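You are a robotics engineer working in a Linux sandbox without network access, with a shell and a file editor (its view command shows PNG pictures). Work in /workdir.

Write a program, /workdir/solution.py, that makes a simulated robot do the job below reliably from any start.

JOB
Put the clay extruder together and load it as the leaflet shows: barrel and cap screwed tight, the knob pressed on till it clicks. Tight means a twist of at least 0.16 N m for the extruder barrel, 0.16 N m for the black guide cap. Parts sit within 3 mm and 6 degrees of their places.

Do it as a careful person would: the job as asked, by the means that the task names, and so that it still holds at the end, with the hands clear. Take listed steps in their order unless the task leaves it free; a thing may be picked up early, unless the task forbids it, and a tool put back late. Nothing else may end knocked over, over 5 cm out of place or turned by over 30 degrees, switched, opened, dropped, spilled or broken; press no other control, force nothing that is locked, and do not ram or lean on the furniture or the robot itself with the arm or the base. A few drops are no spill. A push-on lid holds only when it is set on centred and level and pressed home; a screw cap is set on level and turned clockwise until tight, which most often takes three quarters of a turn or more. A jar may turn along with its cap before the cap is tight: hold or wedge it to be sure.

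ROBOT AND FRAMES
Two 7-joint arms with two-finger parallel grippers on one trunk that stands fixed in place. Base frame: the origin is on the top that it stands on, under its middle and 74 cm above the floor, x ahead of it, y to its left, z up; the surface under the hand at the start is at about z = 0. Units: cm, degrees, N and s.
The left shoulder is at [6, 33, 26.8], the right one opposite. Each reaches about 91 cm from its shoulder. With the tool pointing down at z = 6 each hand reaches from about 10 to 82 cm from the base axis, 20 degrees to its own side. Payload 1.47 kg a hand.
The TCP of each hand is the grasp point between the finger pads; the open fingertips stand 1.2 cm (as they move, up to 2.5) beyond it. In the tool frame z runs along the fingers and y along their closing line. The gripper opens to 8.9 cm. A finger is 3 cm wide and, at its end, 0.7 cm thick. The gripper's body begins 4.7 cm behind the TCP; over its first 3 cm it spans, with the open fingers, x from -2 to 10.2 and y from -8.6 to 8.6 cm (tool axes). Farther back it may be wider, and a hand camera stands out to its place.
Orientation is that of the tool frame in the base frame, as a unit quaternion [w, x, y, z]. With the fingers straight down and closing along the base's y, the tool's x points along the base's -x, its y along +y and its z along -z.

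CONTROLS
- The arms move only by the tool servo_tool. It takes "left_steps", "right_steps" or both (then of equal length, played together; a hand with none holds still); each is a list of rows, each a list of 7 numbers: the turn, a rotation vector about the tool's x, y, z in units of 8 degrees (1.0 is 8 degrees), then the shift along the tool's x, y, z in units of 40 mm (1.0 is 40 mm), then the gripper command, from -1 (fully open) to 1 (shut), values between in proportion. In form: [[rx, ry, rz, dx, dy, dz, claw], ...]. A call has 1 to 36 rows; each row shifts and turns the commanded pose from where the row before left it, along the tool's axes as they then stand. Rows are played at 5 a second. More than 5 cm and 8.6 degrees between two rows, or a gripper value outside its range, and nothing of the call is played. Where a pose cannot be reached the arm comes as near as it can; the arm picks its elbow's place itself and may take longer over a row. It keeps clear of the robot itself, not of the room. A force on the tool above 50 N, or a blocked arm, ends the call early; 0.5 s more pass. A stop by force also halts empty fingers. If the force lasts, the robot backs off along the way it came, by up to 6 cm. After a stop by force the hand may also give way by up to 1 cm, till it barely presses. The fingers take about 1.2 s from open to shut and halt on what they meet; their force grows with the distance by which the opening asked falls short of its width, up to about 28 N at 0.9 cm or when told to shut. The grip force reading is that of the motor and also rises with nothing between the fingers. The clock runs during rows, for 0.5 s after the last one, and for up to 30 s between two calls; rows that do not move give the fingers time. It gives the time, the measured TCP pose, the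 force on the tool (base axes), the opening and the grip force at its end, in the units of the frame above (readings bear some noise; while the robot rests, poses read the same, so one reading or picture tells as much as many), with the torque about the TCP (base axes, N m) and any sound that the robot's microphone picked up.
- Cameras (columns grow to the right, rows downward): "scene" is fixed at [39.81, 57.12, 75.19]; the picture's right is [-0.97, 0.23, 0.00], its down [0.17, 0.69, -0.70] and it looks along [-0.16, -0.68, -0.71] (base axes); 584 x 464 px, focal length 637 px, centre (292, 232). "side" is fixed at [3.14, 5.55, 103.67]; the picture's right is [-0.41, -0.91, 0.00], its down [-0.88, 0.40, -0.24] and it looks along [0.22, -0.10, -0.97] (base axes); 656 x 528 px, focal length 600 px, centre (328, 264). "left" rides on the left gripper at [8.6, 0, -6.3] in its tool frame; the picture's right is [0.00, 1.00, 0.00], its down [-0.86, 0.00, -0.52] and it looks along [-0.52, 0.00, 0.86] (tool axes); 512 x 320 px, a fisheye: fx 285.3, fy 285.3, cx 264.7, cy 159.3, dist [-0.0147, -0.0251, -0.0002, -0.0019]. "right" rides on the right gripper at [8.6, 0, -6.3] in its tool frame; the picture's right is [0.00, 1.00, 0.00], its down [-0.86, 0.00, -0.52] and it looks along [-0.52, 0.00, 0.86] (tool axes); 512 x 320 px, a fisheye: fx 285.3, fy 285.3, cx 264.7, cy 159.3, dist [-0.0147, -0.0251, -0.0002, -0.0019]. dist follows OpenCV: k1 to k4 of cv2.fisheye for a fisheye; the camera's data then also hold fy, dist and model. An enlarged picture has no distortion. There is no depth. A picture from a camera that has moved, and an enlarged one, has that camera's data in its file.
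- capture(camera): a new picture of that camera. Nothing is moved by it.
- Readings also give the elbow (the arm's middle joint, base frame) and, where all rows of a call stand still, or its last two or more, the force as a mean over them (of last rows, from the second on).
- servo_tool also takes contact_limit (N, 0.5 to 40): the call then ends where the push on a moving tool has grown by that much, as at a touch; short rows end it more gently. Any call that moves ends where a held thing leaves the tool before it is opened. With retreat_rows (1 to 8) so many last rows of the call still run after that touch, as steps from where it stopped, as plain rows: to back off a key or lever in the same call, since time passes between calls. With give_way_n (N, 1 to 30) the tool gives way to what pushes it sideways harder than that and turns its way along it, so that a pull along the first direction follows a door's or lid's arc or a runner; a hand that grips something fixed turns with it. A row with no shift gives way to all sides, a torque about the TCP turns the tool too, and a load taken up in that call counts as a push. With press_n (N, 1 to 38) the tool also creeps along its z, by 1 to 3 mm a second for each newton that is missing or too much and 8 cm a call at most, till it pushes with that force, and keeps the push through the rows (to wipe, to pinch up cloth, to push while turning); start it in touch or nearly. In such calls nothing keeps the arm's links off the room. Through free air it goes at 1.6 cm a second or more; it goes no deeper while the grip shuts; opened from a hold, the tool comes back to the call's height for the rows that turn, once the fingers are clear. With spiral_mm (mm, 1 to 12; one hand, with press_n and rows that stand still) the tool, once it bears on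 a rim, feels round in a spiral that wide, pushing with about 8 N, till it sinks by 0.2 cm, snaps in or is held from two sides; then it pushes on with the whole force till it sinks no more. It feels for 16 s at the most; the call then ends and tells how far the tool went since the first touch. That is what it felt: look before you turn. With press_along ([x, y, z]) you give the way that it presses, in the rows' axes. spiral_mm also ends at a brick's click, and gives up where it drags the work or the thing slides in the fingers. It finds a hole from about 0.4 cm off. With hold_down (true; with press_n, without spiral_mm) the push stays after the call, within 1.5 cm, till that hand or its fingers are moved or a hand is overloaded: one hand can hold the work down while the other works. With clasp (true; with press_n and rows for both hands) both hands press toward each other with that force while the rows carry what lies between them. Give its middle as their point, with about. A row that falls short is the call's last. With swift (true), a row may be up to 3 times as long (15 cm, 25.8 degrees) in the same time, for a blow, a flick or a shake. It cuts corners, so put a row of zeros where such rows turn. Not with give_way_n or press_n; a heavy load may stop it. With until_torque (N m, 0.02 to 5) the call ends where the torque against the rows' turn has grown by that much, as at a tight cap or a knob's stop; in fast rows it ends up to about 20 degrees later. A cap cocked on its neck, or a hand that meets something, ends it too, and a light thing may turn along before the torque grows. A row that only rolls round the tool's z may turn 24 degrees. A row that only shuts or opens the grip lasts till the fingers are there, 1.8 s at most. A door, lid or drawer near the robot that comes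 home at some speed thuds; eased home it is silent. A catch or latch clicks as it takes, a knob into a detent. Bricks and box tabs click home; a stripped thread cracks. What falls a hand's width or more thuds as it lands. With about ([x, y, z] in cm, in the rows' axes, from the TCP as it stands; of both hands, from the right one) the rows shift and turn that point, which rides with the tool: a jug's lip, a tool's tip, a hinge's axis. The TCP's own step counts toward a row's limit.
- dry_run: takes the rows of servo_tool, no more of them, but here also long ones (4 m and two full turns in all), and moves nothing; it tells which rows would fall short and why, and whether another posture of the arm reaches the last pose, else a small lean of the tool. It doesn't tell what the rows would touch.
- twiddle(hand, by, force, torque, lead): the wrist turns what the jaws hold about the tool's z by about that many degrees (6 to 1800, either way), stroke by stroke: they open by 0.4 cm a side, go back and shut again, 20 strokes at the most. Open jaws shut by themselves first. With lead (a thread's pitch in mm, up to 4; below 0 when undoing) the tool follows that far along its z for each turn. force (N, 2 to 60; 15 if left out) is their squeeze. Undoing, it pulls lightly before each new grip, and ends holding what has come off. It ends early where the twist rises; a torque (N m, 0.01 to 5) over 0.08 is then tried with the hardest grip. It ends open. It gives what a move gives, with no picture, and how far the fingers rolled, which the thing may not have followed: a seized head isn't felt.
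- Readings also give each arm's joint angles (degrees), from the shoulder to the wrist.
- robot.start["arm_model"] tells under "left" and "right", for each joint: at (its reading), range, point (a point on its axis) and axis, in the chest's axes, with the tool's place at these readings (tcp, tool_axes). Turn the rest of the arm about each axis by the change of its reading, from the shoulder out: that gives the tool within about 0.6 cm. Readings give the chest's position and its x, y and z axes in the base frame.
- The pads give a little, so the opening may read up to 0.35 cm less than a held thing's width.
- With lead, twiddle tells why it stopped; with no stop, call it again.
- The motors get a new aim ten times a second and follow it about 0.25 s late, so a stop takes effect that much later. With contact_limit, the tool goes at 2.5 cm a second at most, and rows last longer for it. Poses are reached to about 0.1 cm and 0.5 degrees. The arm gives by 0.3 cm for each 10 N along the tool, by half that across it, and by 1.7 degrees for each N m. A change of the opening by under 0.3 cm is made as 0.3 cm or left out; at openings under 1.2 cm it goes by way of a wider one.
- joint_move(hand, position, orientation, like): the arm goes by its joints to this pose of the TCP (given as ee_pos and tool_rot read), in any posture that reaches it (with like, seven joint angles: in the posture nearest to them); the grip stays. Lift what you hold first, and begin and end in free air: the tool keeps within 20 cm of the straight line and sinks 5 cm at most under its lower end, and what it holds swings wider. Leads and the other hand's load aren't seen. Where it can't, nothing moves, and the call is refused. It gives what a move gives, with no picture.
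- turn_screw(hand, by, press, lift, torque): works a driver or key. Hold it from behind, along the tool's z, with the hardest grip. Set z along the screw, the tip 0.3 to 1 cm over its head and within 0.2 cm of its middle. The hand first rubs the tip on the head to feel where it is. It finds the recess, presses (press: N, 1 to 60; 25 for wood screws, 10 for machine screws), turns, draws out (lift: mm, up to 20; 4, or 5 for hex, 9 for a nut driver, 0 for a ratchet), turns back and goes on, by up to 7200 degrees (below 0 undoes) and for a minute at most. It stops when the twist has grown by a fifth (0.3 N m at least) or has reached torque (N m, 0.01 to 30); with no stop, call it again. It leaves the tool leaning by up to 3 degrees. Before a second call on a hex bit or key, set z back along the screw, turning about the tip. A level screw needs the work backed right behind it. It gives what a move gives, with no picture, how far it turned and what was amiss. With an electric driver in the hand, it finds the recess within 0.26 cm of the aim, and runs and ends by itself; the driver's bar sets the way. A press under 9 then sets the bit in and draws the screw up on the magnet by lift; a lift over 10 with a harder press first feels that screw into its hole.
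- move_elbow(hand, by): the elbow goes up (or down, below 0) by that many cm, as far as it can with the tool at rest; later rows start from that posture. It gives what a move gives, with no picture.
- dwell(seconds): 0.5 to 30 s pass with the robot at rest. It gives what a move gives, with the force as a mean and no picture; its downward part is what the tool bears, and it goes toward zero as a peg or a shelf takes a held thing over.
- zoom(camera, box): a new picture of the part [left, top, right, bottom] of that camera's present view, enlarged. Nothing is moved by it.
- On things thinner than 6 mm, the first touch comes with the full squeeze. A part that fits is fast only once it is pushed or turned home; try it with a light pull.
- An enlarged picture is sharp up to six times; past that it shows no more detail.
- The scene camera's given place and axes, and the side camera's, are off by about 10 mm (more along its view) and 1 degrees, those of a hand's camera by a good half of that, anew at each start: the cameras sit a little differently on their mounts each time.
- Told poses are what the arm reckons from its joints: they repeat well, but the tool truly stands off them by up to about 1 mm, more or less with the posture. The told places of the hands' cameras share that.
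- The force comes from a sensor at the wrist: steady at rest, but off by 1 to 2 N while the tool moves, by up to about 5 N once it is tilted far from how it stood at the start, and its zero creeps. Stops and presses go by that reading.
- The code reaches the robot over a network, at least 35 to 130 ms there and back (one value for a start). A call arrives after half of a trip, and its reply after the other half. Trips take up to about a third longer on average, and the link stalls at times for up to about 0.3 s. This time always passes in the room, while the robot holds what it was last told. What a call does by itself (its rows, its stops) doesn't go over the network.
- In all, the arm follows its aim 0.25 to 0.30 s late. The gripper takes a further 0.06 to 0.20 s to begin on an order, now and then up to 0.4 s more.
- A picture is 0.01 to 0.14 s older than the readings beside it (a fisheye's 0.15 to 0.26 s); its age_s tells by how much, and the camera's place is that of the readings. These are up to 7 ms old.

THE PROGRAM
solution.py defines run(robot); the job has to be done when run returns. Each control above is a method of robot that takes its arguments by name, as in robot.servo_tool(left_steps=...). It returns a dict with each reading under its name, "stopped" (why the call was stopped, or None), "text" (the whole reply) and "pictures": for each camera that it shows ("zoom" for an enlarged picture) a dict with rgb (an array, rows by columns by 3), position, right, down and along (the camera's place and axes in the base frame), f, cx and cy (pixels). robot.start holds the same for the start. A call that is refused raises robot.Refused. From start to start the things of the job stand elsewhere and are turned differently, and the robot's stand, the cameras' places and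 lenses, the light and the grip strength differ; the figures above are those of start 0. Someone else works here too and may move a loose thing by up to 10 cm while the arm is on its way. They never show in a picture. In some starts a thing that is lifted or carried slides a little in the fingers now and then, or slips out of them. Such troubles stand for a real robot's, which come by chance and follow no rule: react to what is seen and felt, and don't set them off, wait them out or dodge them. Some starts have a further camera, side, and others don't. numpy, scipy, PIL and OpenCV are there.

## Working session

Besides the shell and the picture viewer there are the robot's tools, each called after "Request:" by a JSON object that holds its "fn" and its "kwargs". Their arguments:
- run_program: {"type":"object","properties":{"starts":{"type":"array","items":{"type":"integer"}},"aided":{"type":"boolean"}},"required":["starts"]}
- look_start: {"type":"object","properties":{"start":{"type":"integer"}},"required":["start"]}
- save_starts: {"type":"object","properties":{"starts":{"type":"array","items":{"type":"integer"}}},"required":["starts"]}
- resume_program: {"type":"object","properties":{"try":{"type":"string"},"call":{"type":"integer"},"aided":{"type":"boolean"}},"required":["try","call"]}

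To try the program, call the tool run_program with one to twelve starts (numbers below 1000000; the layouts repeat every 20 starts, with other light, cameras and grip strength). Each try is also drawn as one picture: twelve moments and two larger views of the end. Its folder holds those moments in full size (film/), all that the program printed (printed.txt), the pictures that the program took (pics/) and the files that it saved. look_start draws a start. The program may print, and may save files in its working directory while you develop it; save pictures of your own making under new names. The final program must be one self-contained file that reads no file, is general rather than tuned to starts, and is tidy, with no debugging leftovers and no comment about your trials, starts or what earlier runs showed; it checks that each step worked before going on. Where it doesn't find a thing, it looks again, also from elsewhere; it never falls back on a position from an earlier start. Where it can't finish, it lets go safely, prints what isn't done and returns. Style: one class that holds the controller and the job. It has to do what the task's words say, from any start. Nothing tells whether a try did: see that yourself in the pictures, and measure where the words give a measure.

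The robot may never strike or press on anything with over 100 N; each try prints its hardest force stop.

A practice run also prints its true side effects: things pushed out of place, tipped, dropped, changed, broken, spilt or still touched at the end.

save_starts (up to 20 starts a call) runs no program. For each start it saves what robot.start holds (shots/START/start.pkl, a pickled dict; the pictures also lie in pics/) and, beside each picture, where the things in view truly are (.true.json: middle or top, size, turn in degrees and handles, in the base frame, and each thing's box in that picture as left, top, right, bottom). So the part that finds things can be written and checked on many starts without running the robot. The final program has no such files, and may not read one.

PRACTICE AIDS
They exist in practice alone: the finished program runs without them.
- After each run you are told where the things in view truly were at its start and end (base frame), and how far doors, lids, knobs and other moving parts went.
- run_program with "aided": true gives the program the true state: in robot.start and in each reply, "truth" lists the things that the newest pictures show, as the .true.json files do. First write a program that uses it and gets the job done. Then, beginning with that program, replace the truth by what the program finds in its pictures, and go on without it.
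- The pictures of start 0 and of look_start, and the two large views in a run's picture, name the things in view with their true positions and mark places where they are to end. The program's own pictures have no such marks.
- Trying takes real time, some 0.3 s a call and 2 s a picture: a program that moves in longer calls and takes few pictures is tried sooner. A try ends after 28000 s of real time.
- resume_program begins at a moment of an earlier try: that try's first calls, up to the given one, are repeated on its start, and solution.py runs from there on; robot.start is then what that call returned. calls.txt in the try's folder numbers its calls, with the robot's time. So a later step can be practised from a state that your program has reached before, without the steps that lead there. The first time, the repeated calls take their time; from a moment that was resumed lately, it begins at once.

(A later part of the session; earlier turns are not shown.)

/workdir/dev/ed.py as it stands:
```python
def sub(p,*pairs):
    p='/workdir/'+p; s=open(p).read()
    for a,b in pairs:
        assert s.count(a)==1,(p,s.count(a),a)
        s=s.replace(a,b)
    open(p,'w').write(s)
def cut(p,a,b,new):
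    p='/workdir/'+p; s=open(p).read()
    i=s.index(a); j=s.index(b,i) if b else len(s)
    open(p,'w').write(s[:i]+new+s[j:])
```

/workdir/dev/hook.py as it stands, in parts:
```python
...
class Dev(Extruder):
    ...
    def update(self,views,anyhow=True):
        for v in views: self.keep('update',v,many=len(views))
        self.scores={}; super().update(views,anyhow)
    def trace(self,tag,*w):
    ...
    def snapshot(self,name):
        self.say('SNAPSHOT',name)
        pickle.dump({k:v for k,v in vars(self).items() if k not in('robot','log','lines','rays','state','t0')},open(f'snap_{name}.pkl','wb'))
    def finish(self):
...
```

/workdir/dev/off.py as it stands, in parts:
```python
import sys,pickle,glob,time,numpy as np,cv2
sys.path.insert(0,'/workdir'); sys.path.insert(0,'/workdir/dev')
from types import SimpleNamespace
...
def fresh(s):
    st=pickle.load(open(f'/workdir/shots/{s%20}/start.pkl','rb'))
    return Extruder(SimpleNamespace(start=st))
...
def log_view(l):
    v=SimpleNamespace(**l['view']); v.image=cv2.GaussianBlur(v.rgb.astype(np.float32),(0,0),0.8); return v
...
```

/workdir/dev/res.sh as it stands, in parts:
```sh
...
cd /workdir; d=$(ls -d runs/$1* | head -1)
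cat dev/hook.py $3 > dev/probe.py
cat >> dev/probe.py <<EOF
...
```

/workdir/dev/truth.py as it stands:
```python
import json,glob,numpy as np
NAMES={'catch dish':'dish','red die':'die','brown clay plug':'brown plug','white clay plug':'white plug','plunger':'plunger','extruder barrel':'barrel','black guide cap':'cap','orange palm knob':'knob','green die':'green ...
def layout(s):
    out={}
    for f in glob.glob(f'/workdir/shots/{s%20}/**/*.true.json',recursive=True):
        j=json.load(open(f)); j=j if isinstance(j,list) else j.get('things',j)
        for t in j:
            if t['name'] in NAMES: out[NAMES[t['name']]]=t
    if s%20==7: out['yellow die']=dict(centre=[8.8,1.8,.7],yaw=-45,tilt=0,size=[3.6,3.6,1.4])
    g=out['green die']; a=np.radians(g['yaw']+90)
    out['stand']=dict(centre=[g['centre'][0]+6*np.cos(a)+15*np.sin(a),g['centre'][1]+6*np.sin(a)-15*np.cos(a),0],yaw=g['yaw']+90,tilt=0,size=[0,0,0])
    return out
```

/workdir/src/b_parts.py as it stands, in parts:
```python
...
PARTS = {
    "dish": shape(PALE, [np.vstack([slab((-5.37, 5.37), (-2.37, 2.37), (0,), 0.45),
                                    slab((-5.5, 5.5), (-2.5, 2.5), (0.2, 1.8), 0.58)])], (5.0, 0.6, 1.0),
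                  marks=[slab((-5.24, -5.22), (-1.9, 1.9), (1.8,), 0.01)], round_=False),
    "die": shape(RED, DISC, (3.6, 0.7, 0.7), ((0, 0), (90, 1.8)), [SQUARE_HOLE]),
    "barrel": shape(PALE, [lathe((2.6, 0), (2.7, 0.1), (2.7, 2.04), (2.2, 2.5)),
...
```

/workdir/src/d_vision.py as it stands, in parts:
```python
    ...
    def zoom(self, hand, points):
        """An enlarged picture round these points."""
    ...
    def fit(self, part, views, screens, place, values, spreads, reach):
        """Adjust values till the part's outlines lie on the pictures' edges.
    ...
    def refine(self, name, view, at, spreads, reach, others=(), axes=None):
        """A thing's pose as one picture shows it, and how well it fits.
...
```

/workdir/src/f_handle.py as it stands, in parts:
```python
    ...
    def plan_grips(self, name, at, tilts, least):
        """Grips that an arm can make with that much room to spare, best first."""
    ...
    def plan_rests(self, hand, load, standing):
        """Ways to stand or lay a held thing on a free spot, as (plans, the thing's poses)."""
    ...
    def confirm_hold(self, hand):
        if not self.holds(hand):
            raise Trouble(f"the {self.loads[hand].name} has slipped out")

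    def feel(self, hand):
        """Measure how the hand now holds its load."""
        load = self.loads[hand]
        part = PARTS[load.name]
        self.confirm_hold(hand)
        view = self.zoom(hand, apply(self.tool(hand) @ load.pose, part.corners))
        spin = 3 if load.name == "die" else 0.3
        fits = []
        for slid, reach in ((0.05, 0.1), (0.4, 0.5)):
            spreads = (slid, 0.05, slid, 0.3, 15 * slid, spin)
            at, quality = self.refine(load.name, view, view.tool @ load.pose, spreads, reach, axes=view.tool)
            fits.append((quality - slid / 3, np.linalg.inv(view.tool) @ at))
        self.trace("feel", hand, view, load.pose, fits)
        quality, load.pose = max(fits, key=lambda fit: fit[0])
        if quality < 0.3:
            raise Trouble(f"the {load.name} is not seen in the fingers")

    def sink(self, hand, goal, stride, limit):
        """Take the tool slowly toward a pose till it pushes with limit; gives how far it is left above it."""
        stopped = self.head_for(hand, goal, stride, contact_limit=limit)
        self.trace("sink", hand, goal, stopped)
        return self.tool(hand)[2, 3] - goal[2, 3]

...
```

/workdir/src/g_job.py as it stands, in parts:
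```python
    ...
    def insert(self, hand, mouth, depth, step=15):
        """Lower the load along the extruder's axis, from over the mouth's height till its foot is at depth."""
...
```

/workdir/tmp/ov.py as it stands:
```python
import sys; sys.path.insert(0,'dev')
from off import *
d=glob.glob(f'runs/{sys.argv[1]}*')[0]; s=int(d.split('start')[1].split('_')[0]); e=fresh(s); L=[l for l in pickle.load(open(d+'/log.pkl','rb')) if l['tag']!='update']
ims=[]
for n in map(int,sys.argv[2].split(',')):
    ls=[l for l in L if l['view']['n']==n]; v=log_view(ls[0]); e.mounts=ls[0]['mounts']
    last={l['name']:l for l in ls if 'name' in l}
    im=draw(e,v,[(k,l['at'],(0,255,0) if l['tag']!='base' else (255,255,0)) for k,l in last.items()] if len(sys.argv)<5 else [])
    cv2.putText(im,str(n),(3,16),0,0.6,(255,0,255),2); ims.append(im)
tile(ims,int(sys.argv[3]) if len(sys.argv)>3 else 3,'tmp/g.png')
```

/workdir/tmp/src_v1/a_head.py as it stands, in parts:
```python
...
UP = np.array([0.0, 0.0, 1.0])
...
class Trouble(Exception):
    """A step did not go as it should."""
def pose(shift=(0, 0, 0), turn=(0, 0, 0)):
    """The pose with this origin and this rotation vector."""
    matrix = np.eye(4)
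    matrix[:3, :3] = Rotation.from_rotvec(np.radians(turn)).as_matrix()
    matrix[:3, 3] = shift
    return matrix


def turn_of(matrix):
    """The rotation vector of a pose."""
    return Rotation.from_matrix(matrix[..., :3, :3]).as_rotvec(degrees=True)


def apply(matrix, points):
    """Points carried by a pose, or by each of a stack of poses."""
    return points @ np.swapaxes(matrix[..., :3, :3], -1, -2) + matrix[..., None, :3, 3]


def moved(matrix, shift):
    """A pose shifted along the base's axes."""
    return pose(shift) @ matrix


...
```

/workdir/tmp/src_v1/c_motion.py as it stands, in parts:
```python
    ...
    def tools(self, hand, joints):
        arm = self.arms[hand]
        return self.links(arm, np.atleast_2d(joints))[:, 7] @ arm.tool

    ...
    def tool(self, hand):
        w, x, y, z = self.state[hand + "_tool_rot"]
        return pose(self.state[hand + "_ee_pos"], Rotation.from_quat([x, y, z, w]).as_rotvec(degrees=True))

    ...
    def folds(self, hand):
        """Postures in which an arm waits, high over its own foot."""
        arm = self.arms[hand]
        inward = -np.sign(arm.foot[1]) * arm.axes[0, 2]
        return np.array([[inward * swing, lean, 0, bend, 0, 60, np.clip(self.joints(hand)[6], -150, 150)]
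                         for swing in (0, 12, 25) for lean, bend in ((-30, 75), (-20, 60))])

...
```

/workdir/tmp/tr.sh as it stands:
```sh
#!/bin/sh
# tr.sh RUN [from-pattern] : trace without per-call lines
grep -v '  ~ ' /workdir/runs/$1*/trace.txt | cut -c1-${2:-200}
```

```bash
cd /workdir && sh tmp/tr.sh 024_start43 175 | grep -v SNAP | head -60
```

```text
[38 48s] calibrated left q 0.43 mount [ 0.5   0.62 -0.67  0.24 -0.24 -0.23] stand [32.48  6.02 -0.01] [0.  0.  0.1] lean [-0.07 -0.05]
[78 111s] calibrated right q 0.48 mount [-0.29  0.08 -1.02  0.07 -0.19  0.01] stand [32.52  5.97 -0.01] [ 0.   0.  -0.1] lean [-0.16 -0.04]
[78 111s] surveyed leaflet [54.  7.  0.] [0.  0.  1.5] dis 0.85/0.4 die 0.87/0.1 bar 0.83/0.3 bro 0.92/0.1 whi 0.87/0.1 plu 0.81/0.1 cap 0.79/0.1 kno 0.87/0.1 gre 0.88/0.1 yel
[81 149s] MOVED brown plug 0.57 [44.52 12.88  0.  ] -> [43.41 11.46  1.6 ] err [-0.87 -0.24  0.4 ] true z 1.2 tilt 0 yaw -22.0 vs 84
[81 149s] hover dish right cost 2.5 yaw -248 tilt -0 score 0.82 err [ 0.09 -0.21  0.  ] true z 0.9 tilt 0 yaw 22.0 vs 112
[83 154s] inspect dish q 0.00 err [7.35 1.51 0.  ] true z 0.9 tilt 0 yaw 23.0 vs 111
[83 154s] TROUBLE the dish is not under the hand
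[89 164s] MOVED dish 0.70 [14.15 20.01  0.  ] -> [ 6.87 18.34  0.  ] err [ 0.07 -0.16  0.  ] true z 0.9 tilt 0 yaw 23.0 vs 114
[89 164s] hover dish right cost 1.7 yaw -249 tilt -0 score 0.79 err [-0.26 -0.3   0.  ] true z 0.9 tilt 0 yaw 23.0 vs 113
[93 171s] hover dish right cost 4.4 yaw -247 tilt -15 score 0.84 err [ 0.07 -0.16  0.  ] true z 0.9 tilt 0 yaw 23.0 vs 113
[95 176s] inspect dish q 0.78 err [-0.    0.08  0.  ] true z 0.9 tilt 0 yaw 23.0 vs 113
[99 183s] TROUBLE the right hand was stopped in row 5 (right hand): the held thing left the tool; the commanded pose is now the measured one
[112 203s] hover dish right cost 3.7 yaw -244 tilt -15 score 0.84 err [ 0.06 -0.15  0.  ] true z 0.9 tilt 0 yaw 24.0 vs 114
[114 208s] inspect dish q 0.74 err [-0.07  0.09  0.01] true z 0.9 tilt 0 yaw 24.0 vs 114
[119 215s] feel dish q 0.49 0.53 open 5.0 d [-0.05 -0.    0.02] [ 0.  -0.4  0. ] mid [-3.13 -0.    2.93] err [-0.06  0.07 -0.03] true z 12.0 tilt 0 yaw 24.0 vs 114
[123 221s] feel dish q 0.19 0.53 open 5.0 d [-0.07  0.    0.26] [-0.   2.5  0.1] mid [-3.2  -0.    3.19] err [-0.21 -0.14 -0.04] true z 11.8 tilt 3 yaw 120.0 vs -150
[125 230s] sink left [0.04 0.03 0.25] foot [ -4.42 -26.97  -0.03] F [0.0, 0.0, 0.1] [0.0, 0.03, -0.01]
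[138 250s] hover dish left cost 2.5 yaw 30 tilt -0 score 0.90 err [-0.04  0.02  0.  ] true z 0.9 tilt 0 yaw 120.0 vs -150
[140 255s] inspect dish q 0.73 err [-0.07 -0.    0.  ] true z 0.9 tilt 0 yaw 120.0 vs -150
[145 262s] feel dish q 0.64 0.48 open 5.0 d [ 0.01 -0.02  0.  ] [-0.  -0.1 -0.1] mid [ 3.63 -0.02  1.96] err [-0.06 -0.    0.06] true z 11.9 tilt 0 yaw 120.0 vs -150
[148 267s] feel dish q 0.61 0.53 open 5.0 d [-0.   -0.01 -0.  ] [-0.  -0.1 -0. ] mid [ 3.63 -0.02  1.96] err [0.05 0.02 0.01] true z 10.2 tilt 0 yaw -90.0 vs -0
[153 280s] sink left [ 0.05 -0.02  0.64] foot [-2.71 -0.04  0.82] F [0.4, 0.0, 1.1] [0.0, 0.06, 0.0]
[155 284s] sink left [-0.48  0.04  0.  ] foot [-1.84  0.02  0.92] F [-0.4, 0.3, 0.1] [-0.07, 0.04, 0.0]
[158 288s] inspect dish q 0.39 err [-0.02  0.01  0.02] true z 1.7 tilt 0 yaw -90.0 vs 0
[158 288s] check dish [-1.91 -0.    0.83] [-0.1 -0.   0.2] q 0.39
[161 295s] hover die left cost 1.0 yaw 0 tilt -0 score 0.84 err [-0.04  0.03  0.  ] true z 0.7 tilt 0 yaw 89.0 vs 0
[163 300s] inspect die q 0.88 err [-0.02  0.04  0.04] true z 0.7 tilt 0 yaw 89.0 vs -1
[168 307s] feel die q 0.64 0.77 open 3.6 d [-0.02 -0.   -0.13] [-0.  -0.2  0.1] mid [ 0.04 -0.    2.32] err [-0.15  0.05  0.12] true z 11.8 tilt 0 yaw 90.0 vs -0
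[171 310s] feel die q 0.73 0.79 open 3.6 d [-0.   -0.    0.01] [-0.  0.  0.] mid [ 0.04 -0.01  2.33] err [-0.13  0.02  0.08] true z 12.5 tilt 0 yaw 90.0 vs 0
[173 316s] sink left [ 0.01 -0.03  0.42] foot [ 0.01 -0.03  6.42] F [0.1, 0.1, 0.7] [0.0, 0.05, 0.0]
[176 319s] inspect die q 0.75 err [-0.11 -0.01  0.1 ] true z 7.0 tilt 0 yaw 90.0 vs 0
[176 319s] check die [ 0.   -0.03  6.4 ] [ 0.2  0.2 -0. ] q 0.75
[179 327s] hover barrel left cost 2.3 yaw -180 tilt -0 score 0.81 err [-0.18 -0.06  0.  ] true z 2.5 tilt 95 yaw 0.0 vs 179
[181 331s] inspect barrel q 0.47 err [-0.19 -0.03  0.01] true z 2.5 tilt 95 yaw 0.0 vs 179
[186 340s] feel barrel q 0.30 0.37 open 4.36 d [ 0.07 -0.   -0.12] [-0.   2.3  0. ] mid [-1.16 -0.    0.94] err [-0.09 -0.02  0.06] true z 13.6 tilt 95 yaw 3.0 vs -179
[189 343s] feel barrel q 0.50 0.46 open 4.36 d [-0.   -0.01  0.  ] [-0. -0.  0.] mid [-1.16 -0.01  0.94] err [-0.1   0.02  0.11] true z 13.5 tilt 97 yaw -29.0 vs 148
[191 350s] sink left [0.02 0.01 0.55] foot [ 4.14 22.99  3.09] F [0.0, 0.4, 0.3] [-0.1, -0.08, 0.0]
[196 359s] hover barrel left cost 1.3 yaw -210 tilt -0 score 0.81 err [-0.11  0.05  0.  ] true z 2.5 tilt 95 yaw -81.0 vs 150
[198 363s] inspect barrel q 0.46 err [-0.11  0.04  0.  ] true z 2.5 tilt 95 yaw -81.0 vs 150
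[203 372s] feel barrel q 0.56 0.49 open 4.36 d [-0.01 -0.01 -0.05] [ 0.  -0.3 -0. ] mid [-1.18 -0.01  1.02] err [-0.12  0.04  0.01] true z 13.6 tilt 95 yaw -85.0 vs 149
[206 374s] feel barrel q 0.55 0.47 open 4.36 d [ 0.   -0.   -0.01] [ 0.  -0.1 -0. ] mid [-1.17 -0.01  1.01] err [-0.13  0.08  0.01] true z 13.6 tilt 94 yaw -87.0 vs 151
[208 382s] sink left [0.   0.01 0.37] foot [ 4.11 22.99  2.93] F [0.1, 0.0, 0.4] [-0.01, 0.04, 0.0]
[213 392s] hover barrel left cost 1.3 yaw -210 tilt -0 score 0.81 err [-0.15  0.11  0.  ] true z 2.5 tilt 95 yaw -44.0 vs 150
[215 395s] inspect barrel q 0.40 err [-0.2   0.16  0.  ] true z 2.5 tilt 95 yaw -44.0 vs 149
[220 404s] feel barrel q 0.29 0.43 open 4.36 d [ 0.04 -0.01 -0.07] [ 0.  -0.4 -0. ] mid [-1.14 -0.01  0.98] err [-0.1   0.03  0.  ] true z 13.6 tilt 95 yaw -48.0 vs 148
[223 407s] feel barrel q 0.54 0.47 open 4.36 d [ 0. -0.  0.] [ 0. -0. -0.] mid [-1.14 -0.01  0.98] err [-0.1   0.11  0.08] true z 13.5 tilt 94 yaw -47.0 vs 151
[225 415s] sink left [0.04 0.01 0.38] foot [ 4.16 23.    2.95] F [0.3, -0.1, 1.1] [0.01, 0.06, 0.0]
[230 424s] hover barrel left cost 1.3 yaw -210 tilt -0 score 0.81 err [-0.17  0.03  0.  ] true z 2.5 tilt 95 yaw -81.0 vs 150
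[232 428s] inspect barrel q 0.48 err [-0.17  0.02  0.  ] true z 2.5 tilt 95 yaw -81.0 vs 150
[237 436s] feel barrel q 0.50 0.44 open 4.36 d [ 0.02 -0.01 -0.02] [ 0.  -0.3 -0. ] mid [-1.13 -0.01  1.03] err [-0.15  0.09  0.01] true z 13.6 tilt 95 yaw -84.0 vs 149
[240 439s] feel barrel q 0.54 0.47 open 4.36 d [ 0.01 -0.   -0.01] [ 0.  -0.1 -0. ] mid [-1.12 -0.01  1.03] err [-0.06  0.12  0.08] true z 13.5 tilt 94 yaw -86.0 vs 152
[242 447s] sink left [0.03 0.01 0.38] foot [ 4.13 22.97  2.94] F [0.3, 0.3, -0.6] [-0.05, 0.03, 0.0]
[244 451s] TROUBLE the barrel cannot be taken from above
[250 464s] hover barrel left cost 1.5 yaw -210 tilt -0 score 0.82 err [-0.15  0.11  0.  ] true z 2.5 tilt 95 yaw -49.0 vs 150
[252 468s] inspect barrel q 0.36 err [-0.15  0.12  0.01] true z 2.5 tilt 95 yaw -49.0 vs 149
[257 477s] feel barrel q 0.50 0.40 open 4.36 d [ 0.01 -0.01 -0.04] [ 0.  -0.4 -0. ] mid [-1.11 -0.01  0.98] err [-0.11  0.03  0.02] true z 13.6 tilt 95 yaw -49.0 vs 149
[260 480s] feel barrel q 0.49 0.42 open 4.36 d [ 0.01 -0.   -0.01] [ 0.  -0.2 -0. ] mid [-1.11 -0.01  0.97] err [-0.11  0.08  0.02] true z 13.6 tilt 95 yaw -48.0 vs 149
[262 488s] sink left [0.01 0.03 0.39] foot [ 4.12 23.01  2.95] F [0.5, 0.5, 0.9] [-0.08, 0.1, 0.0]
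[267 497s] hover barrel left cost 1.3 yaw -210 tilt -0 score 0.81 err [-0.18  0.04  0.  ] true z 2.5 tilt 95 yaw -82.0 vs 150
[269 501s] inspect barrel q 0.45 err [-0.18  0.06  0.01] true z 2.5 tilt 95 yaw -82.0 vs 150
```

```bash
cd /workdir && cat >> dev/off.py <<'EOF'
def from_snap(run,snap):
    d=glob.glob(f'/workdir/runs/{run}*')[0]; s=int(d.split('start')[1].split('_')[0]); e=fresh(s)
    z=pickle.load(open(f'{d}/snap_{snap}.pkl','rb')); st=z.pop('state_',None); vars(e).update(z)
    if st: e.state=st
    return e
EOF
python3 - <<'EOF'
import sys; sys.path.insert(0,'/workdir/dev')
from ed import *
sub('dev/hook.py',("        pickle.dump({k:v for k,v in vars(self).items() if k not in('robot','log','lines','rays','state','t0')},","        self.state_={k:v for k,v in self.state.items() if k!='pictures'}\n        pickle.dump({k:v for k,v in vars(self).items() if k not in('robot','log','lines','rays','state','t0')},"))
EOF
cat > tmp/t2.py <<'EOF'
import sys; sys.path.insert(0,'dev')
from off import *
for run in ('024_start42','024_start43'):
    e=from_snap(run,'barrel2')
    e.state=dict(e.state); e.state['right_joint angles']=list(e.folds('right')[0]); T=e.tools('right',e.folds('right')[0])[0]; e.state['right_ee_pos']=T[:3,3]
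    at=e.things['barrel']; print(at[:3,3],at[:3,2])
    for tilt in (45,35,55,-35,-45):
        for p in e.plan_grips('barrel',at,(tilt,),1.0):
            r,_=e.plan_rests(p.hand,p.load,True)
            print(tilt,p.hand,round(p.cost,1),p.tool[:3,2],p.load.pose[:3,2],len(r))
EOF
python3 tmp/t2.py; grep -h "hover barrel" runs/024_start4[0145]/trace.txt | cut -c1-150
```

```text
[33.02 12.    2.85] [ 1.    0.   -0.09]
45 right 6.3 [ 0.71 -0.   -0.71] [ 0.64 -0.    0.77] 0
45 left 6.7 [ 0.71 -0.   -0.71] [ 0.64 -0.    0.77] 0
35 right 5.8 [ 0.57 -0.   -0.82] [ 0.77 -0.    0.64] 0
35 left 6.0 [ 0.57 -0.   -0.82] [ 0.77 -0.    0.64] 0
55 right 6.7 [ 0.82 -0.   -0.57] [ 0.5  -0.    0.87] 0
55 left 10.8 [ 0.82 -0.   -0.57] [ 0.5  -0.    0.87] 0
-35 left 4.8 [ 0.57  0.   -0.82] [-0.77  0.    0.64] 0
-35 right 5.0 [ 0.57  0.   -0.82] [-0.77  0.    0.64] 0
-45 right 5.5 [ 0.71  0.   -0.71] [-0.64  0.    0.77] 0
-45 left 5.8 [ 0.71  0.   -0.71] [-0.64  0.    0.77] 0
[36.55 28.99  2.85] [ 0.86 -0.5  -0.09]
45 right 7.5 [ 0.61 -0.35 -0.71] [0.64 0.   0.77] 0
45 left 10.9 [ 0.61 -0.35 -0.71] [0.64 0.   0.77] 0
35 left 6.2 [-0.5   0.29 -0.82] [-0.87  0.   -0.5 ] 0
35 right 6.4 [ 0.5  -0.29 -0.82] [ 0.77 -0.    0.64] 0
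35 right 6.9 [-0.5   0.29 -0.82] [-0.87  0.   -0.5 ] 0
35 left 9.0 [ 0.5  -0.29 -0.82] [ 0.77 -0.    0.64] 0
-35 right 5.0 [ 0.5  -0.29 -0.82] [-0.77  0.    0.64] 0
-35 left 7.6 [ 0.5  -0.29 -0.82] [-0.77  0.    0.64] 0
[139 244s] hover barrel left cost 11.7 yaw -11 tilt 45 score 0.86 err [-0.11  0.03  0.  ] true z 2.5 tilt 95 yaw -11.0 vs 169
[168 298s] hover barrel right cost 3.3 yaw 15 tilt -0 score 0.80 err [-0.06 -0.07  0.  ] true z 4.0 tilt 0 yaw -90.0 vs 90
[125 218s] hover barrel right cost 3.6 yaw -269 tilt -35 score 0.84 err [-0.05  0.11  0.  ] true z 2.5 tilt 95 yaw -91.0 vs 89
[143 252s] hover barrel right cost 1.2 yaw 90 tilt -0 score 0.79 err [-0.03  0.06  0.  ] true z 4.0 tilt 0 yaw 150.0 vs -30
[136 226s] hover barrel right cost 1.6 yaw -115 tilt -0 score 0.78 err [-0.02 -0.02  0.  ] true z 2.5 tilt 95 yaw -118.0 vs 62
[153 258s] hover barrel right cost 3.1 yaw -120 tilt 45 score 0.87 err [0.04 0.06 0.  ] true z 2.5 tilt 95 yaw -170.0 vs 60
[171 291s] hover barrel right cost 0.7 yaw 0 tilt -0 score 0.83 err [ 0.01 -0.01  0.  ] true z 4.0 tilt 0 yaw -173.0 vs -0
[122 226s] hover barrel right cost 3.3 yaw -88 tilt 30 score 0.78 err [ 0.03 -0.1   0.  ] true z 2.5 tilt 95 yaw 92.0 vs -88
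[139 261s] hover barrel right cost 1.7 yaw -90 tilt 15 score 0.83 err [-0.01 -0.07  0.  ] true z 2.5 tilt 95 yaw 140.0 vs -90
[161 309s] hover barrel left cost 8.7 yaw -60 tilt -35 score 0.85 err [ 0.   -0.16  0.  ] true z 2.5 tilt 95 yaw -168.0 vs -61
[179 344s] hover barrel left cost 0.8 yaw 0 tilt -0 score 0.84 err [-0.05  0.02  0.  ] true z 4.0 tilt 0 yaw 18.0 vs -150
```

```bash
cd /workdir && grep -B9 -A7 TROUBLE runs/024_start41/trace.txt | cut -c1-230; grep -B5 -A3 "TROUBLE the right" runs/024_start43/trace.txt | cut -c1-330;  grep -h "feel" runs/024_start4[0145]/trace.txt | awk '{print $4,$5,$6,$7,$8}' | sort | tr '\n' ';'; grep -h check runs/024*/trace.txt | cut -d' ' -f4- | sort
```

```text
[95 176s] inspect dish q 0.78 err [-0.    0.08  0.  ] true z 0.9 tilt 0 yaw 23.0 vs 113
[96 177s]   ~ servo r 2 [-24.25   9.12   4.88] yaw -246.4 [-5.96 13.53] F [-0.1, 0.0, 0.0] [0.0, -0.01, -0.01] o 6.8 0.1  miss [-0.01  0.01 -0.02]
[97 179s]   ~ servo r 7 [-24.23   9.13   2.91] yaw -246.4 [-5.96 13.53] F [-0.1, 0.0, -0.1] [0.0, 0.0, -0.01] o 6.8 0.0  miss [0.01 0.02 0.01]
[98 181s]   ~ servo r 3 [-24.23   9.14   2.93] yaw -246.4 [-5.96 13.53] F [-0.3, 0.2, 0.3] [-0.05, -0.01, 0.0] o 5.0 27.0 
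[99 183s]   ~ servo r 9 [-24.23   9.14   9.12] yaw -246.5 [-5.74 13.65] F [-0.1, -0.1, -0.2] [0.01, 0.0, -0.01] o 3.48 1.2 {'stopped': 'stopped in row 5 (right hand): the held thing left the tool; the commanded pose is now the measured one'}
[99 183s] TROUBLE the right hand was stopped in row 5 (right hand): the held thing left the tool; the commanded pose is now the measured one
[101 186s]   ~ servo r 3 [-24.25   9.16   9.09] yaw -246.5 [-5.74 13.65] F [-0.1, 0.1, 0.0] [-0.01, 0.0, 0.0] o 3.0 0.0 
[102 190s]   ~ servo r 9 [-24.23   9.13  17.18] yaw -246.5 [-5.74 13.65] F [-0.3, -0.1, 0.0] [0.0, -0.03, -0.02] o 3.0 0.0  miss [ 0.02 -0.03  0.09]
[102 190s] SNAPSHOT dish3
barrel q 0.09 0.32 open;barrel q 0.16 0.23 open;barrel q 0.19 0.34 open;barrel q 0.32 0.47 open;barrel q 0.34 0.59 open;barrel q 0.35 0.32 open;barrel q 0.39 0.55 open;barrel q 0.41 0.33 open;barrel q 0.41 0.41 open;barrel q 0.43 0.38 open;barrel q 0.49 0.41 open;barrel q 0.52 0.46 open;barrel q 0.53 0.56 open;barrel q 0.54 0.37 open;barrel q 0.54 0.49 open;barrel q 0.55 0.45 open;barrel q 0.58 0.49 open;barrel q 0.59 0.46 open;barrel q 0.59 0.51 open;barrel q 0.62 0.54 open;barrel q 0.63 0.40 open;barrel q 0.66 0.55 open;barrel q 0.67 0.44 open;brown plug q 0.03 0.82;brown plug q 0.66 0.82;brown plug q 0.67 0.82;brown plug q 0.75 0.85;brown plug q 0.80 0.84;brown plug q 0.81 0.84;brown plug q 0.82 0.82;brown plug q 0.83 0.80;brown plug q 0.87 0.84;brown plug q 0.90 0.85;cap q 0.68 0.76 open;cap q 0.69 0.72 open;cap q 0.74 0.73 open;cap q 0.77 0.67 open;cap q 0.80 0.74 open;cap q 0.81 0.75 open;cap q 0.82 0.78 open;cap q 0.83 0.72 open;die q 0.48 0.84 open;die q 0.66 0.84 open;die q 0.71 0.85 open;die q 0.75 0.82 open;die q 0.76 0.81 open;die q 0.79 0.82 open;die q 0.79 0.84 open;die q 0.82 0.81 open;dish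 q 0.20 0.63 open;dish q 0.28 0.60 open;dish q 0.46 0.41 open;dish q 0.54 0.70 open;dish q 0.56 0.44 open;dish q 0.67 0.65 open;dish q 0.69 0.69 open;dish q 0.79 0.50 open;knob q 0.09 0.80 open;knob q 0.77 0.80 open;knob q 0.78 0.82 open;knob q 0.79 0.54 open;knob q 0.79 0.81 open;knob q 0.80 0.82 open;knob q 0.82 0.85 open;knob q 0.82 0.85 open;knob q 0.84 0.86 open;knob q 0.87 0.81 open;plunger q 0.49 0.54 open;plunger q 0.54 0.46 open;plunger q 0.55 0.51 open;plunger q 0.59 0.55 open;plunger q 0.63 0.57 open;plunger q 0.66 0.58 open;plunger q 0.66 0.60 open;plunger q 0.70 0.54 open;white plug q 0.00 0.76;white plug q 0.57 0.84;white plug q 0.69 0.79;white plug q 0.69 0.81;white plug q 0.72 0.77;white plug q 0.77 0.75;white plug q 0.84 0.80;white plug q 0.91 0.79;barrel [ 0.01 -0.    5.87] [-0.   0.1 -0.1] q 0.61
barrel [-0.01  0.03  5.89] [-0.  -0.  -0.6] q 0.57
barrel [-0.01 -0.02  5.98] [-0.4  1.2  0. ] q 0.48
barrel [0.01 0.   5.85] [-0.1  0.2  0.1] q 0.58
brown plug [-0.01 -0.07  7.71] [ 0.1 -0.   0.2] q 0.98
brown plug [-0.03  0.09  7.71] [-0.1  0.   0.1] q 0.93
brown plug [-0.04  0.04  7.71] [-0.   0.  -0.1] q 0.98
brown plug [-0.08 -0.02  7.68] [0.  0.1 0.1] q 0.88
cap [ 0.02 -0.01 13.17] [-0.2  0.1  0. ] q 0.81
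cap [ 0.02 -0.01 13.2 ] [-0.1  0.4 -0.3] q 0.83
cap [ 0.09 -0.03 13.22] [0.  0.1 0.5] q 0.82
cap [-0.03 -0.02 13.19] [-0.   0.1 -0.6] q 0.80
die [ 0.   -0.01  6.4 ] [0.2 0.1 0.4] q 0.69
die [ 0.   -0.01  6.42] [0.2 0.4 0.2] q 0.79
die [ 0.   -0.03  6.4 ] [ 0.2  0.2 -0. ] q 0.75
die [ 0.01 -0.03  6.39] [-0.1  0.  -0.3] q 0.78
die [ 0.06 -0.04  6.4 ] [ 0.1 -0.1 -0.1] q 0.82
die [0.03 0.01 6.4 ] [0.1 0.1 0.1] q 0.73
dish [-1.91 -0.    0.83] [-0.1 -0.   0.2] q 0.39
dish [-1.94  0.04  0.88] [ 0.  -0.7  0.3] q 0.57
dish [-1.96 -0.02  0.86] [-0.2 -0.2 -0.2] q 0.38
dish [-2.07  0.04  0.88] [-0.1  0.3 -0.2] q 0.39
dish [-2.08  0.06  0.88] [-0.1  0.4  0.1] q 0.37
dish [-2.09 -0.05  0.87] [ 0.2  0.2 -0.3] q 0.41
knob [-0.04  0.03 18.52] [ 0.1  0.1 -0.1] q 0.90
knob [-0.06  0.05 18.51] [ 0.1 -0.1 -0.6] q 0.91
knob [-0.08 -0.05 18.52] [ 0.  -0.1 -0.4] q 0.89
knob [-0.09 -0.06 18.52] [ 0.1 -0.2 -0.3] q 0.89
plunger [ 0.12 -0.04 12.55] [-0.1 -1.9  0.2] q 0.54
plunger [ 0.15  0.01 12.57] [ 0.3 -1.7  0.1] q 0.54
plunger [-0.02  0.   12.56] [ 0.  -0.2  0. ] q 0.47
plunger [-0.02 -0.03 12.58] [ 0.1 -0.1  0. ] q 0.49
white plug [ 0.05 -0.07 10.05] [ 0.1 -0.4  0.1] q 0.95
white plug [-0.02  0.12 10.09] [-0.2 -0.1  0.1] q 0.53
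white plug [-0.05 -0.04 10.06] [ 0.3  0.  -0.2] q 0.67
white plug [-0.11  0.02 10.02] [ 0.2 -0.1  0. ] q 0.62
```

```bash
cd /workdir && grep -B9 -A7 TROUBLE runs/024_start40/trace.txt | cut -c1-230; grep -E "feel barrel" runs/024_start40/trace.txt | cut -c1-200
```

```text
[169 302s]   ~ servo r 4 [-16.4   21.87  11.38] yaw 14.9 [-0.13  0.1 ] F [-0.3, -0.1, -0.2] [0.01, -0.05, 0.0] o 6.23 0.0  miss [ 0.1  -0.04  0.05]
[170 302s] inspect barrel q 0.48 err [ 0.01 -0.03 -0.  ] true z 4.0 tilt 0 yaw -90.0 vs 90
[171 303s]   ~ servo r 2 [-16.32  21.98  10.91] yaw 14.9 [-0.13  0.1 ] F [-0.1, -0.1, -0.1] [0.02, -0.02, 0.0] o 6.23 0.1  miss [0.11 0.03 0.08]
[172 306s]   ~ servo r 11 [-16.4   21.89   6.96] yaw 14.9 [-0.13  0.1 ] F [0.0, -0.1, -0.4] [0.02, -0.01, -0.01] o 6.23 0.0  miss [ 0.03 -0.06  0.03]
[173 308s]   ~ servo r 3 [-16.38  21.92   6.97] yaw 14.9 [-0.13  0.1 ] F [0.0, 0.0, 0.2] [-0.02, 0.03, -0.02] o 4.37 28.1 
[174 311s]   ~ servo r 9 [-16.35  21.95  18.02] yaw 14.9 [-0.13  0.1 ] F [-0.1, -0.1, -1.9] [0.02, -0.02, -0.01] o 4.37 27.8  miss [ 0.08 -0.    0.09]
[175 311s] feel barrel q 0.62 0.54 open 4.37 d [-0.01 -0.01  0.03] [ 0.  -0.1 -0. ] mid [ 0.03 -0.01  3.01] err [-0.04 -0.04 -0.08] true z 15.1 tilt 0 yaw -90.0 vs 90
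[175 311s] SNAPSHOT barrel_held
[178 314s] feel barrel q 0.16 0.23 open 4.33 d [ 0.26 -0.   -0.01] [-0. -4.  0.] mid [ 0.29 -0.01  3.  ] err [-0.46 -0.06  0.51] true z 15.5 tilt 0 yaw -101.0 vs 75
[178 314s] TROUBLE the barrel is not seen in the fingers
[180 321s]   ~ servo r 10 [ 0.06  0.02 26.96] yaw 0.3 [-0.23  0.11] F [0.1, 0.1, -1.7] [-0.01, 0.01, -0.01] o 4.33 27.0  miss [ 0.06 -0.11 -0.04]
[180 321s] SNAPSHOT barrel2
[180 321s] SNAPSHOT barrel2_held
[183 323s] feel barrel q 0.32 0.47 open 4.33 d [-0.21 -0.01  0.36] [0.  2.1 0. ] mid [ 0.09 -0.02  3.36] err [-0.19 -0.02  0.2 ] true z 15.4 tilt 3 yaw -101.0 vs 75
[184 325s]   ~ servo r 6 [ 0.18 -0.01 14.75] yaw -0.0 [-2.18  0.23] F [0.1, 0.1, -1.8] [-0.02, 0.01, -0.01] o 4.33 26.5  miss [-0.02 -0.03 -0.  ]
[185 328s]   ~ servo r 18 [ 0.09 -0.02 14.12] yaw 0.1 [-2.29 -0.  ] F [0.3, 0.3, -2.8] [-0.08, 0.05, 0.02] o 4.33 27.2 {'stopped': "stopped in row 9 (right hand): the force on the tool changed by as much as was asked; the commande
[185 328s] sink left [-0.11 -0.04  0.67] foot [-0.15 -0.05  6.77] F [0.3, 0.3, -2.8] [-0.08, 0.05, 0.02]
--
[190 416s] SNAPSHOT brown_plug
[192 421s]   ~ servo r 3 [ 12.42 -15.85  14.59] yaw -15.2 [-0.23  0.03] F [0.2, -0.2, -0.2] [0.02, 0.01, -0.01] o 5.05 0.1 
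[193 421s] hover brown plug right cost 0.9 yaw -15 tilt -0 score 0.89 err [-0.05 -0.02  0.01] true z 1.2 tilt 0 yaw -171.0 vs 0
[194 426s]   ~ servo r 4 [ 12.39 -15.86   5.87] yaw -15.2 [-0.23  0.03] F [-0.2, 0.0, -0.4] [0.01, -0.04, -0.01] o 5.05 0.0  miss [-0.01 -0.01  0.  ]
[195 426s] inspect brown plug q 0.85 err [0.01 0.   0.01] true z 1.2 tilt 0 yaw -171.0 vs 1
[196 427s]   ~ servo r 2 [ 12.54 -15.84   5.37] yaw -15.2 [-0.23  0.03] F [0.2, -0.2, -0.3] [0.03, 0.01, -0.01] o 5.05 0.1  miss [ 0.08 -0.01  0.  ]
[197 429s]   ~ servo r 6 [ 12.47 -15.82   3.54] yaw -15.2 [-0.23  0.03] F [0.0, -0.2, -0.2] [0.03, -0.02, -0.01] o 5.05 0.1  miss [ 0.01  0.01 -0.01]
[198 431s]   ~ servo r 3 [ 12.46 -15.82   3.54] yaw -15.2 [-0.23  0.03] F [-0.2, -0.2, 0.2] [0.03, -0.03, -0.01] o 3.15 27.4 
[199 432s]   ~ servo r 9 [ 12.44 -15.85   9.78] yaw -15.2 [-0.1   0.13] F [0.0, -0.4, -0.1] [0.06, -0.01, -0.02] o 0.0 12.1 {'stopped': 'stopped in row 5 (right hand): the held thing left the tool; the commanded pose is now the me
[199 432s] TROUBLE the right hand was stopped in row 5 (right hand): the held thing left the tool; the commanded pose is now the measured one
[201 436s]   ~ servo r 3 [ 12.42 -15.85   9.75] yaw -15.2 [-0.23  0.03] F [-0.1, -0.4, -0.2] [0.07, -0.03, -0.02] o 3.0 0.0 
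[202 440s]   ~ servo r 9 [ 12.43 -15.87  17.79] yaw -15.2 [-0.23  0.03] F [-0.1, -0.1, -0.2] [0.02, -0.03, -0.02] o 3.0 0.1  miss [ 0.01 -0.02  0.04]
[202 440s] SNAPSHOT brown_plug2
[207 448s]   ~ servo r 3 [ 12.38 -16.38  14.56] yaw -14.8 [-0.21  0.14] F [0.0, 0.0, -0.1] [0.01, -0.01, -0.02] o 5.02 0.1 
[208 448s] hover brown plug right cost 1.0 yaw -15 tilt -0 score 0.89 err [-0.04 -0.04  0.01] true z 1.2 tilt 0 yaw -165.0 vs 0
[209 452s]   ~ servo r 4 [ 12.32 -16.34   5.8 ] yaw -14.8 [-0.21  0.14] F [0.0, -0.2, -0.2] [0.04, -0.01, -0.02] o 5.02 0.1  miss [ 0.01  0.03 -0.07]
[210 452s] inspect brown plug q 0.87 err [-0.04 -0.01  0.01] true z 1.2 tilt 0 yaw -165.0 vs 1
[146 257s] feel barrel q 0.59 0.46 open 4.41 d [0.01 0.03 0.01] [-0.  -0.1  0. ] mid [0.96 0.03 1.97] err [-0.13  0.01  0.02] true z 13.5 tilt 95 yaw -17.0 vs 170
[154 269s] feel barrel q 0.54 0.49 open 4.41 d [0. 0. 0.] [-0. -0.  0.] mid [0.96 0.03 1.98] err [-0.    0.05 -0.09] true z 15.2 tilt 0 yaw -90.0 vs 90
[175 311s] feel barrel q 0.62 0.54 open 4.37 d [-0.01 -0.01  0.03] [ 0.  -0.1 -0. ] mid [ 0.03 -0.01  3.01] err [-0.04 -0.04 -0.08] true z 15.1 tilt 0 yaw -90.0 vs 90
[178 314s] feel barrel q 0.16 0.23 open 4.33 d [ 0.26 -0.   -0.01] [-0. -4.  0.] mid [ 0.29 -0.01  3.  ] err [-0.46 -0.06  0.51] true z 15.5 tilt 0 yaw -101.0 vs 75
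[183 323s] feel barrel q 0.32 0.47 open 4.33 d [-0.21 -0.01  0.36] [0.  2.1 0. ] mid [ 0.09 -0.02  3.36] err [-0.19 -0.02  0.2 ] true z 15.4 tilt 3 yaw -101.0 vs 75
```

```bash
cd /workdir && python3 tmp/ov.py 024_start40 146,154,170,175,178,183 3
```

```text
(no output)
```

View /workdir/tmp/g.png

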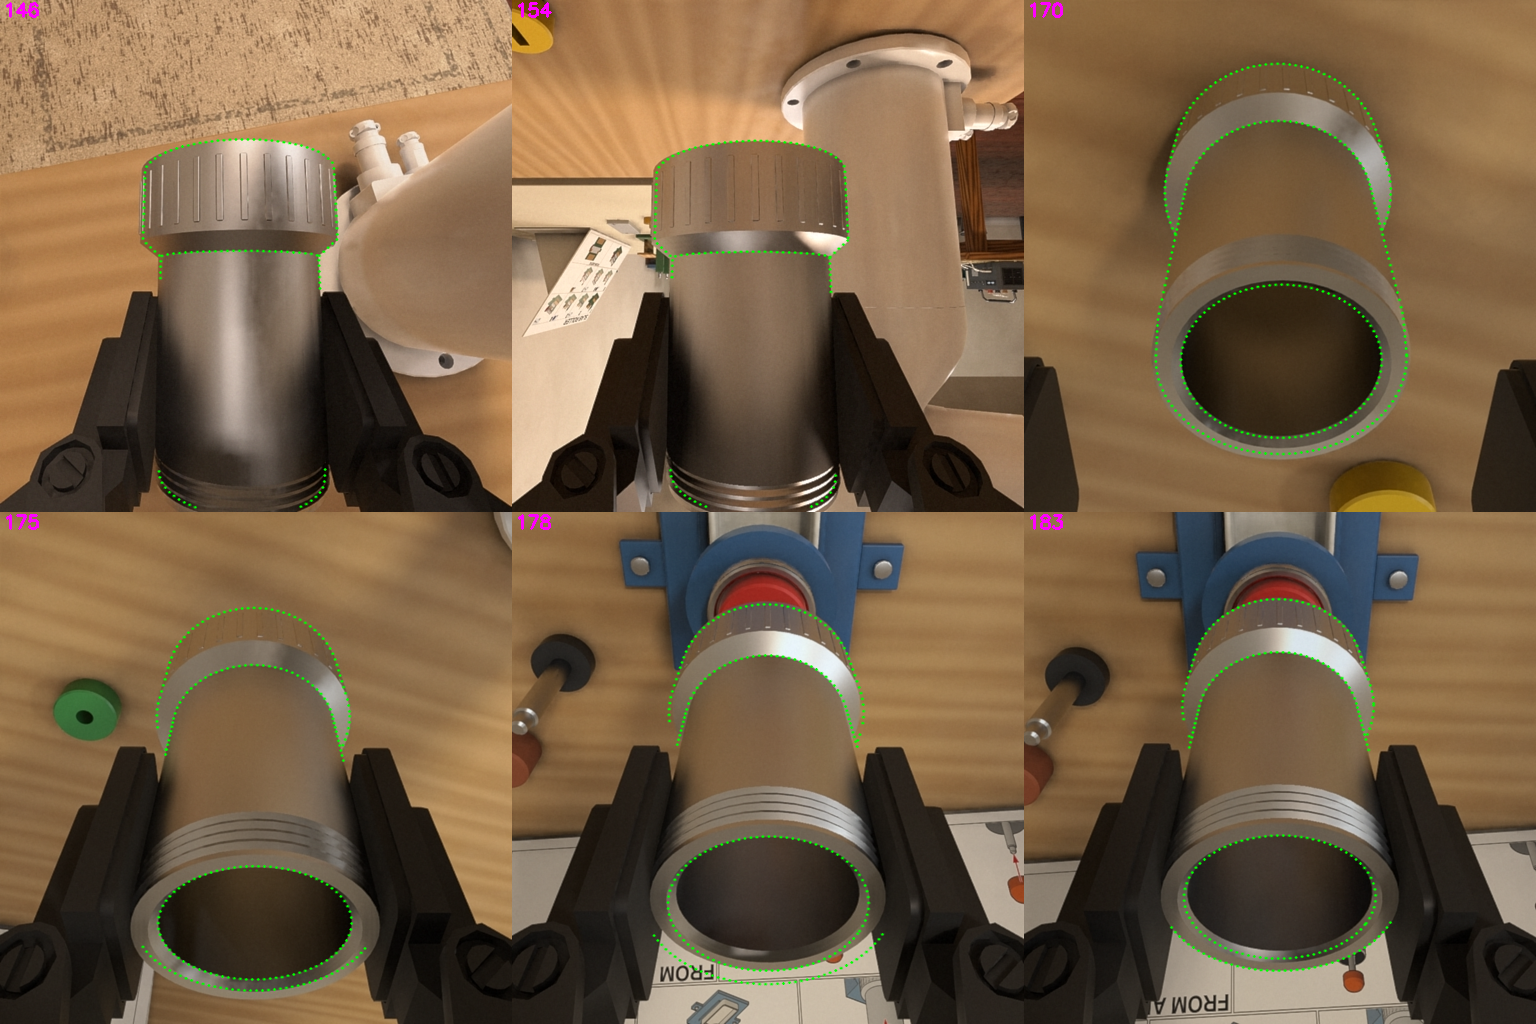

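```bash
cd /workdir && python3 - <<'EOF'
import sys; sys.path.insert(0,'/workdir/dev')
from ed import *
cut('src/f_handle.py','    def feel(self, hand):','    def sink(',
'''    def in_fingers(self, name, view, held):
        """A held thing's pose in the tool frame as a picture shows it, though it may have slid; and how well it fits."""
        def refined(start, slack, reach):
            spreads = (slack, 0.05, slack, 0.3, 15 * slack, 3 if name == "die" else 0.3)
            return self.refine(name, view, start, spreads, reach, axes=view.tool)

        at, quality = refined(view.tool @ held, 0.05, 0.1)
        starts = [moved(view.tool @ pose(turn=(0, tilt, 0)) @ held, UP * -slide)
                  for slide, tilt in product((0, 0.35, 0.7, 1.05), (0, -5, 5))]
        fits = sorted((refined(start, 0.3, 0.3) for start in starts), key=lambda fit: -fit[1])
        slid, better = max((refined(fit[0], 0.3, 0.15) for fit in fits[:3]), key=lambda fit: fit[1])
        if better > quality + 0.1:
            at, quality = slid, better
        return np.linalg.inv(view.tool) @ at, quality

    def feel(self, hand):
        """Measure how the hand now holds its load."""
        load = self.loads[hand]
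        self.confirm_hold(hand)
        view = self.zoom(hand, apply(self.tool(hand) @ load.pose, PARTS[load.name].corners))
        held, quality = self.in_fingers(load.name, view, load.pose)
        self.trace("feel", hand, view, load.pose, [(quality, held)] * 2)
        if quality < 0.25:
            raise Trouble(f"the {load.name} is not seen in the fingers")
        load.pose = held

''')
EOF
cat > tmp/t3.py <<'EOF'
import sys; sys.path.insert(0,'dev')
from off import *
import collections
rng=np.random.default_rng(int(sys.argv[2]) if len(sys.argv)>2 else 0); R=collections.defaultdict(list)
for d in sorted(glob.glob('runs/'+sys.argv[1])):
    e=fresh(int(d.split('start')[1])); L=[l for l in pickle.load(open(d+'/log.pkl','rb')) if l['tag']=='feel'][:22]
    for l in L:
        v=log_view(l); e.mounts=l['mounts']; n=l['name']; ref=np.linalg.inv(v.tool)@l['at']
        mid=lambda T: apply(T,UP[None]*PARTS[n].height/2)[0]
        t=time.time(); h0,q0=e.in_fingers(n,v,l['prior']); dt=time.time()-t
        tr=l['truth'][n]; e0=mid(v.tool@h0)-tr['centre']
        sl=rng.uniform(0.2,1.0); lat=rng.uniform(-.3,.3); ti=rng.uniform(-6,6)
        prior=np.linalg.inv(v.tool)@moved(v.tool@pose((lat,0,0),(0,ti,0))@h0,UP*sl)
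        h1,q1=e.in_fingers(n,v,prior)
        D=h1@np.linalg.inv(h0); foot=np.linalg.norm((h1-h0)[:3,3]); up=abs(ref[2,2])>.95
        R[n+('' if up else ' tilted')].append((q0,q1,np.linalg.norm(e0),foot,np.linalg.norm(turn_of(D)),dt))
        if foot>0.2 or np.linalg.norm(e0)>0.3: print(d[-2:],v.n,n,up,f'q {q0:.2f} {q1:.2f} e0',e0,'d',(h1-h0)[:3,3],turn_of(D).round(1),f'{sl:.1f} {lat:.1f} {ti:.0f}')
for n,r in R.items(): r=np.array(r); print(n,len(r),'qmin',r[:,:2].min(0),'med',np.median(r,0),'max',r[:,2:].max(0))
EOF
python3 tmp/t3.py '024*'
```

```text
41 132 barrel False q 0.54 0.57 e0 [0.03 0.14 0.05] d [ 0.23 -0.01 -0.13] [0.  0.3 0. ] 0.5 0.1 6
41 136 barrel False q 0.56 0.41 e0 [-0.06  0.09 -0.14] d [ 0.25 -0.01 -0.07] [-0.1  1.6 -0.1] 1.0 -0.0 3
41 153 barrel True q 0.65 0.49 e0 [ 0.01 -0.04 -0.13] d [ 0.04 -0.02 -0.26] [ 0.1 -1.4  0. ] 0.5 0.1 3
42 97 dish True q 0.62 0.74 e0 [-0.   -0.09  0.05] d [-0.3   0.   -0.02] [-0.   0.2  0. ] 0.3 0.2 -5
43 123 dish True q 0.60 0.60 e0 [-0.31 -0.22 -0.1 ] d [ 0.01  0.01 -0.01] [0.  0.  0.1] 0.5 0.2 1
45 146 barrel False q 0.42 0.51 e0 [-0.03 -0.3   0.04] d [ 0.03 -0.01 -0.07] [-0.  -0.9  0. ] 0.7 -0.1 -2
45 168 barrel False q 0.49 0.51 e0 [-0.04  0.15  0.1 ] d [1.84 0.01 2.03] [ 0.  21.5  0. ] 0.2 -0.2 5
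dish 14 qmin [0.5  0.54] med [0.68 0.7  0.12 0.01 0.11 0.22] max [0.4  0.3  1.37 0.28]
die 12 qmin [0.73 0.72] med [0.8  0.83 0.14 0.   0.06 0.33] max [0.22 0.03 0.24 0.4 ]
barrel tilted 48 qmin [0.36 0.41] med [0.52 0.54 0.13 0.03 0.17 0.42] max [ 0.3   2.74 21.48  0.73]
barrel 9 qmin [0.6  0.49] med [0.68 0.68 0.11 0.   0.03 0.4 ] max [0.16 0.26 1.36 0.46]
brown plug 8 qmin [0.77 0.79] med [0.83 0.84 0.08 0.01 0.27 0.2 ] max [0.17 0.01 1.09 0.25]
white plug 8 qmin [0.71 0.78] med [0.81 0.82 0.09 0.01 0.25 0.19] max [0.17 0.04 1.22 0.26]
plunger 8 qmin [0.65 0.66] med [0.68 0.73 0.13 0.06 0.28 0.28] max [0.19 0.13 1.65 0.33]
cap 8 qmin [0.71 0.79] med [0.82 0.82 0.09 0.01 0.06 0.23] max [0.16 0.02 0.31 0.26]
knob tilted 2 qmin [0.81 0.49] med [0.81 0.66 0.08 0.05 0.36 0.2 ] max [0.1  0.1  0.68 0.2 ]
knob 6 qmin [0.79 0.86] med [0.84 0.9  0.09 0.01 0.23 0.22] max [0.14 0.03 0.78 0.28]
brown plug tilted 2 qmin [0.89 0.9 ] med [0.9  0.92 0.17 0.   0.09 0.23] max [0.18 0.01 0.1  0.23]
```

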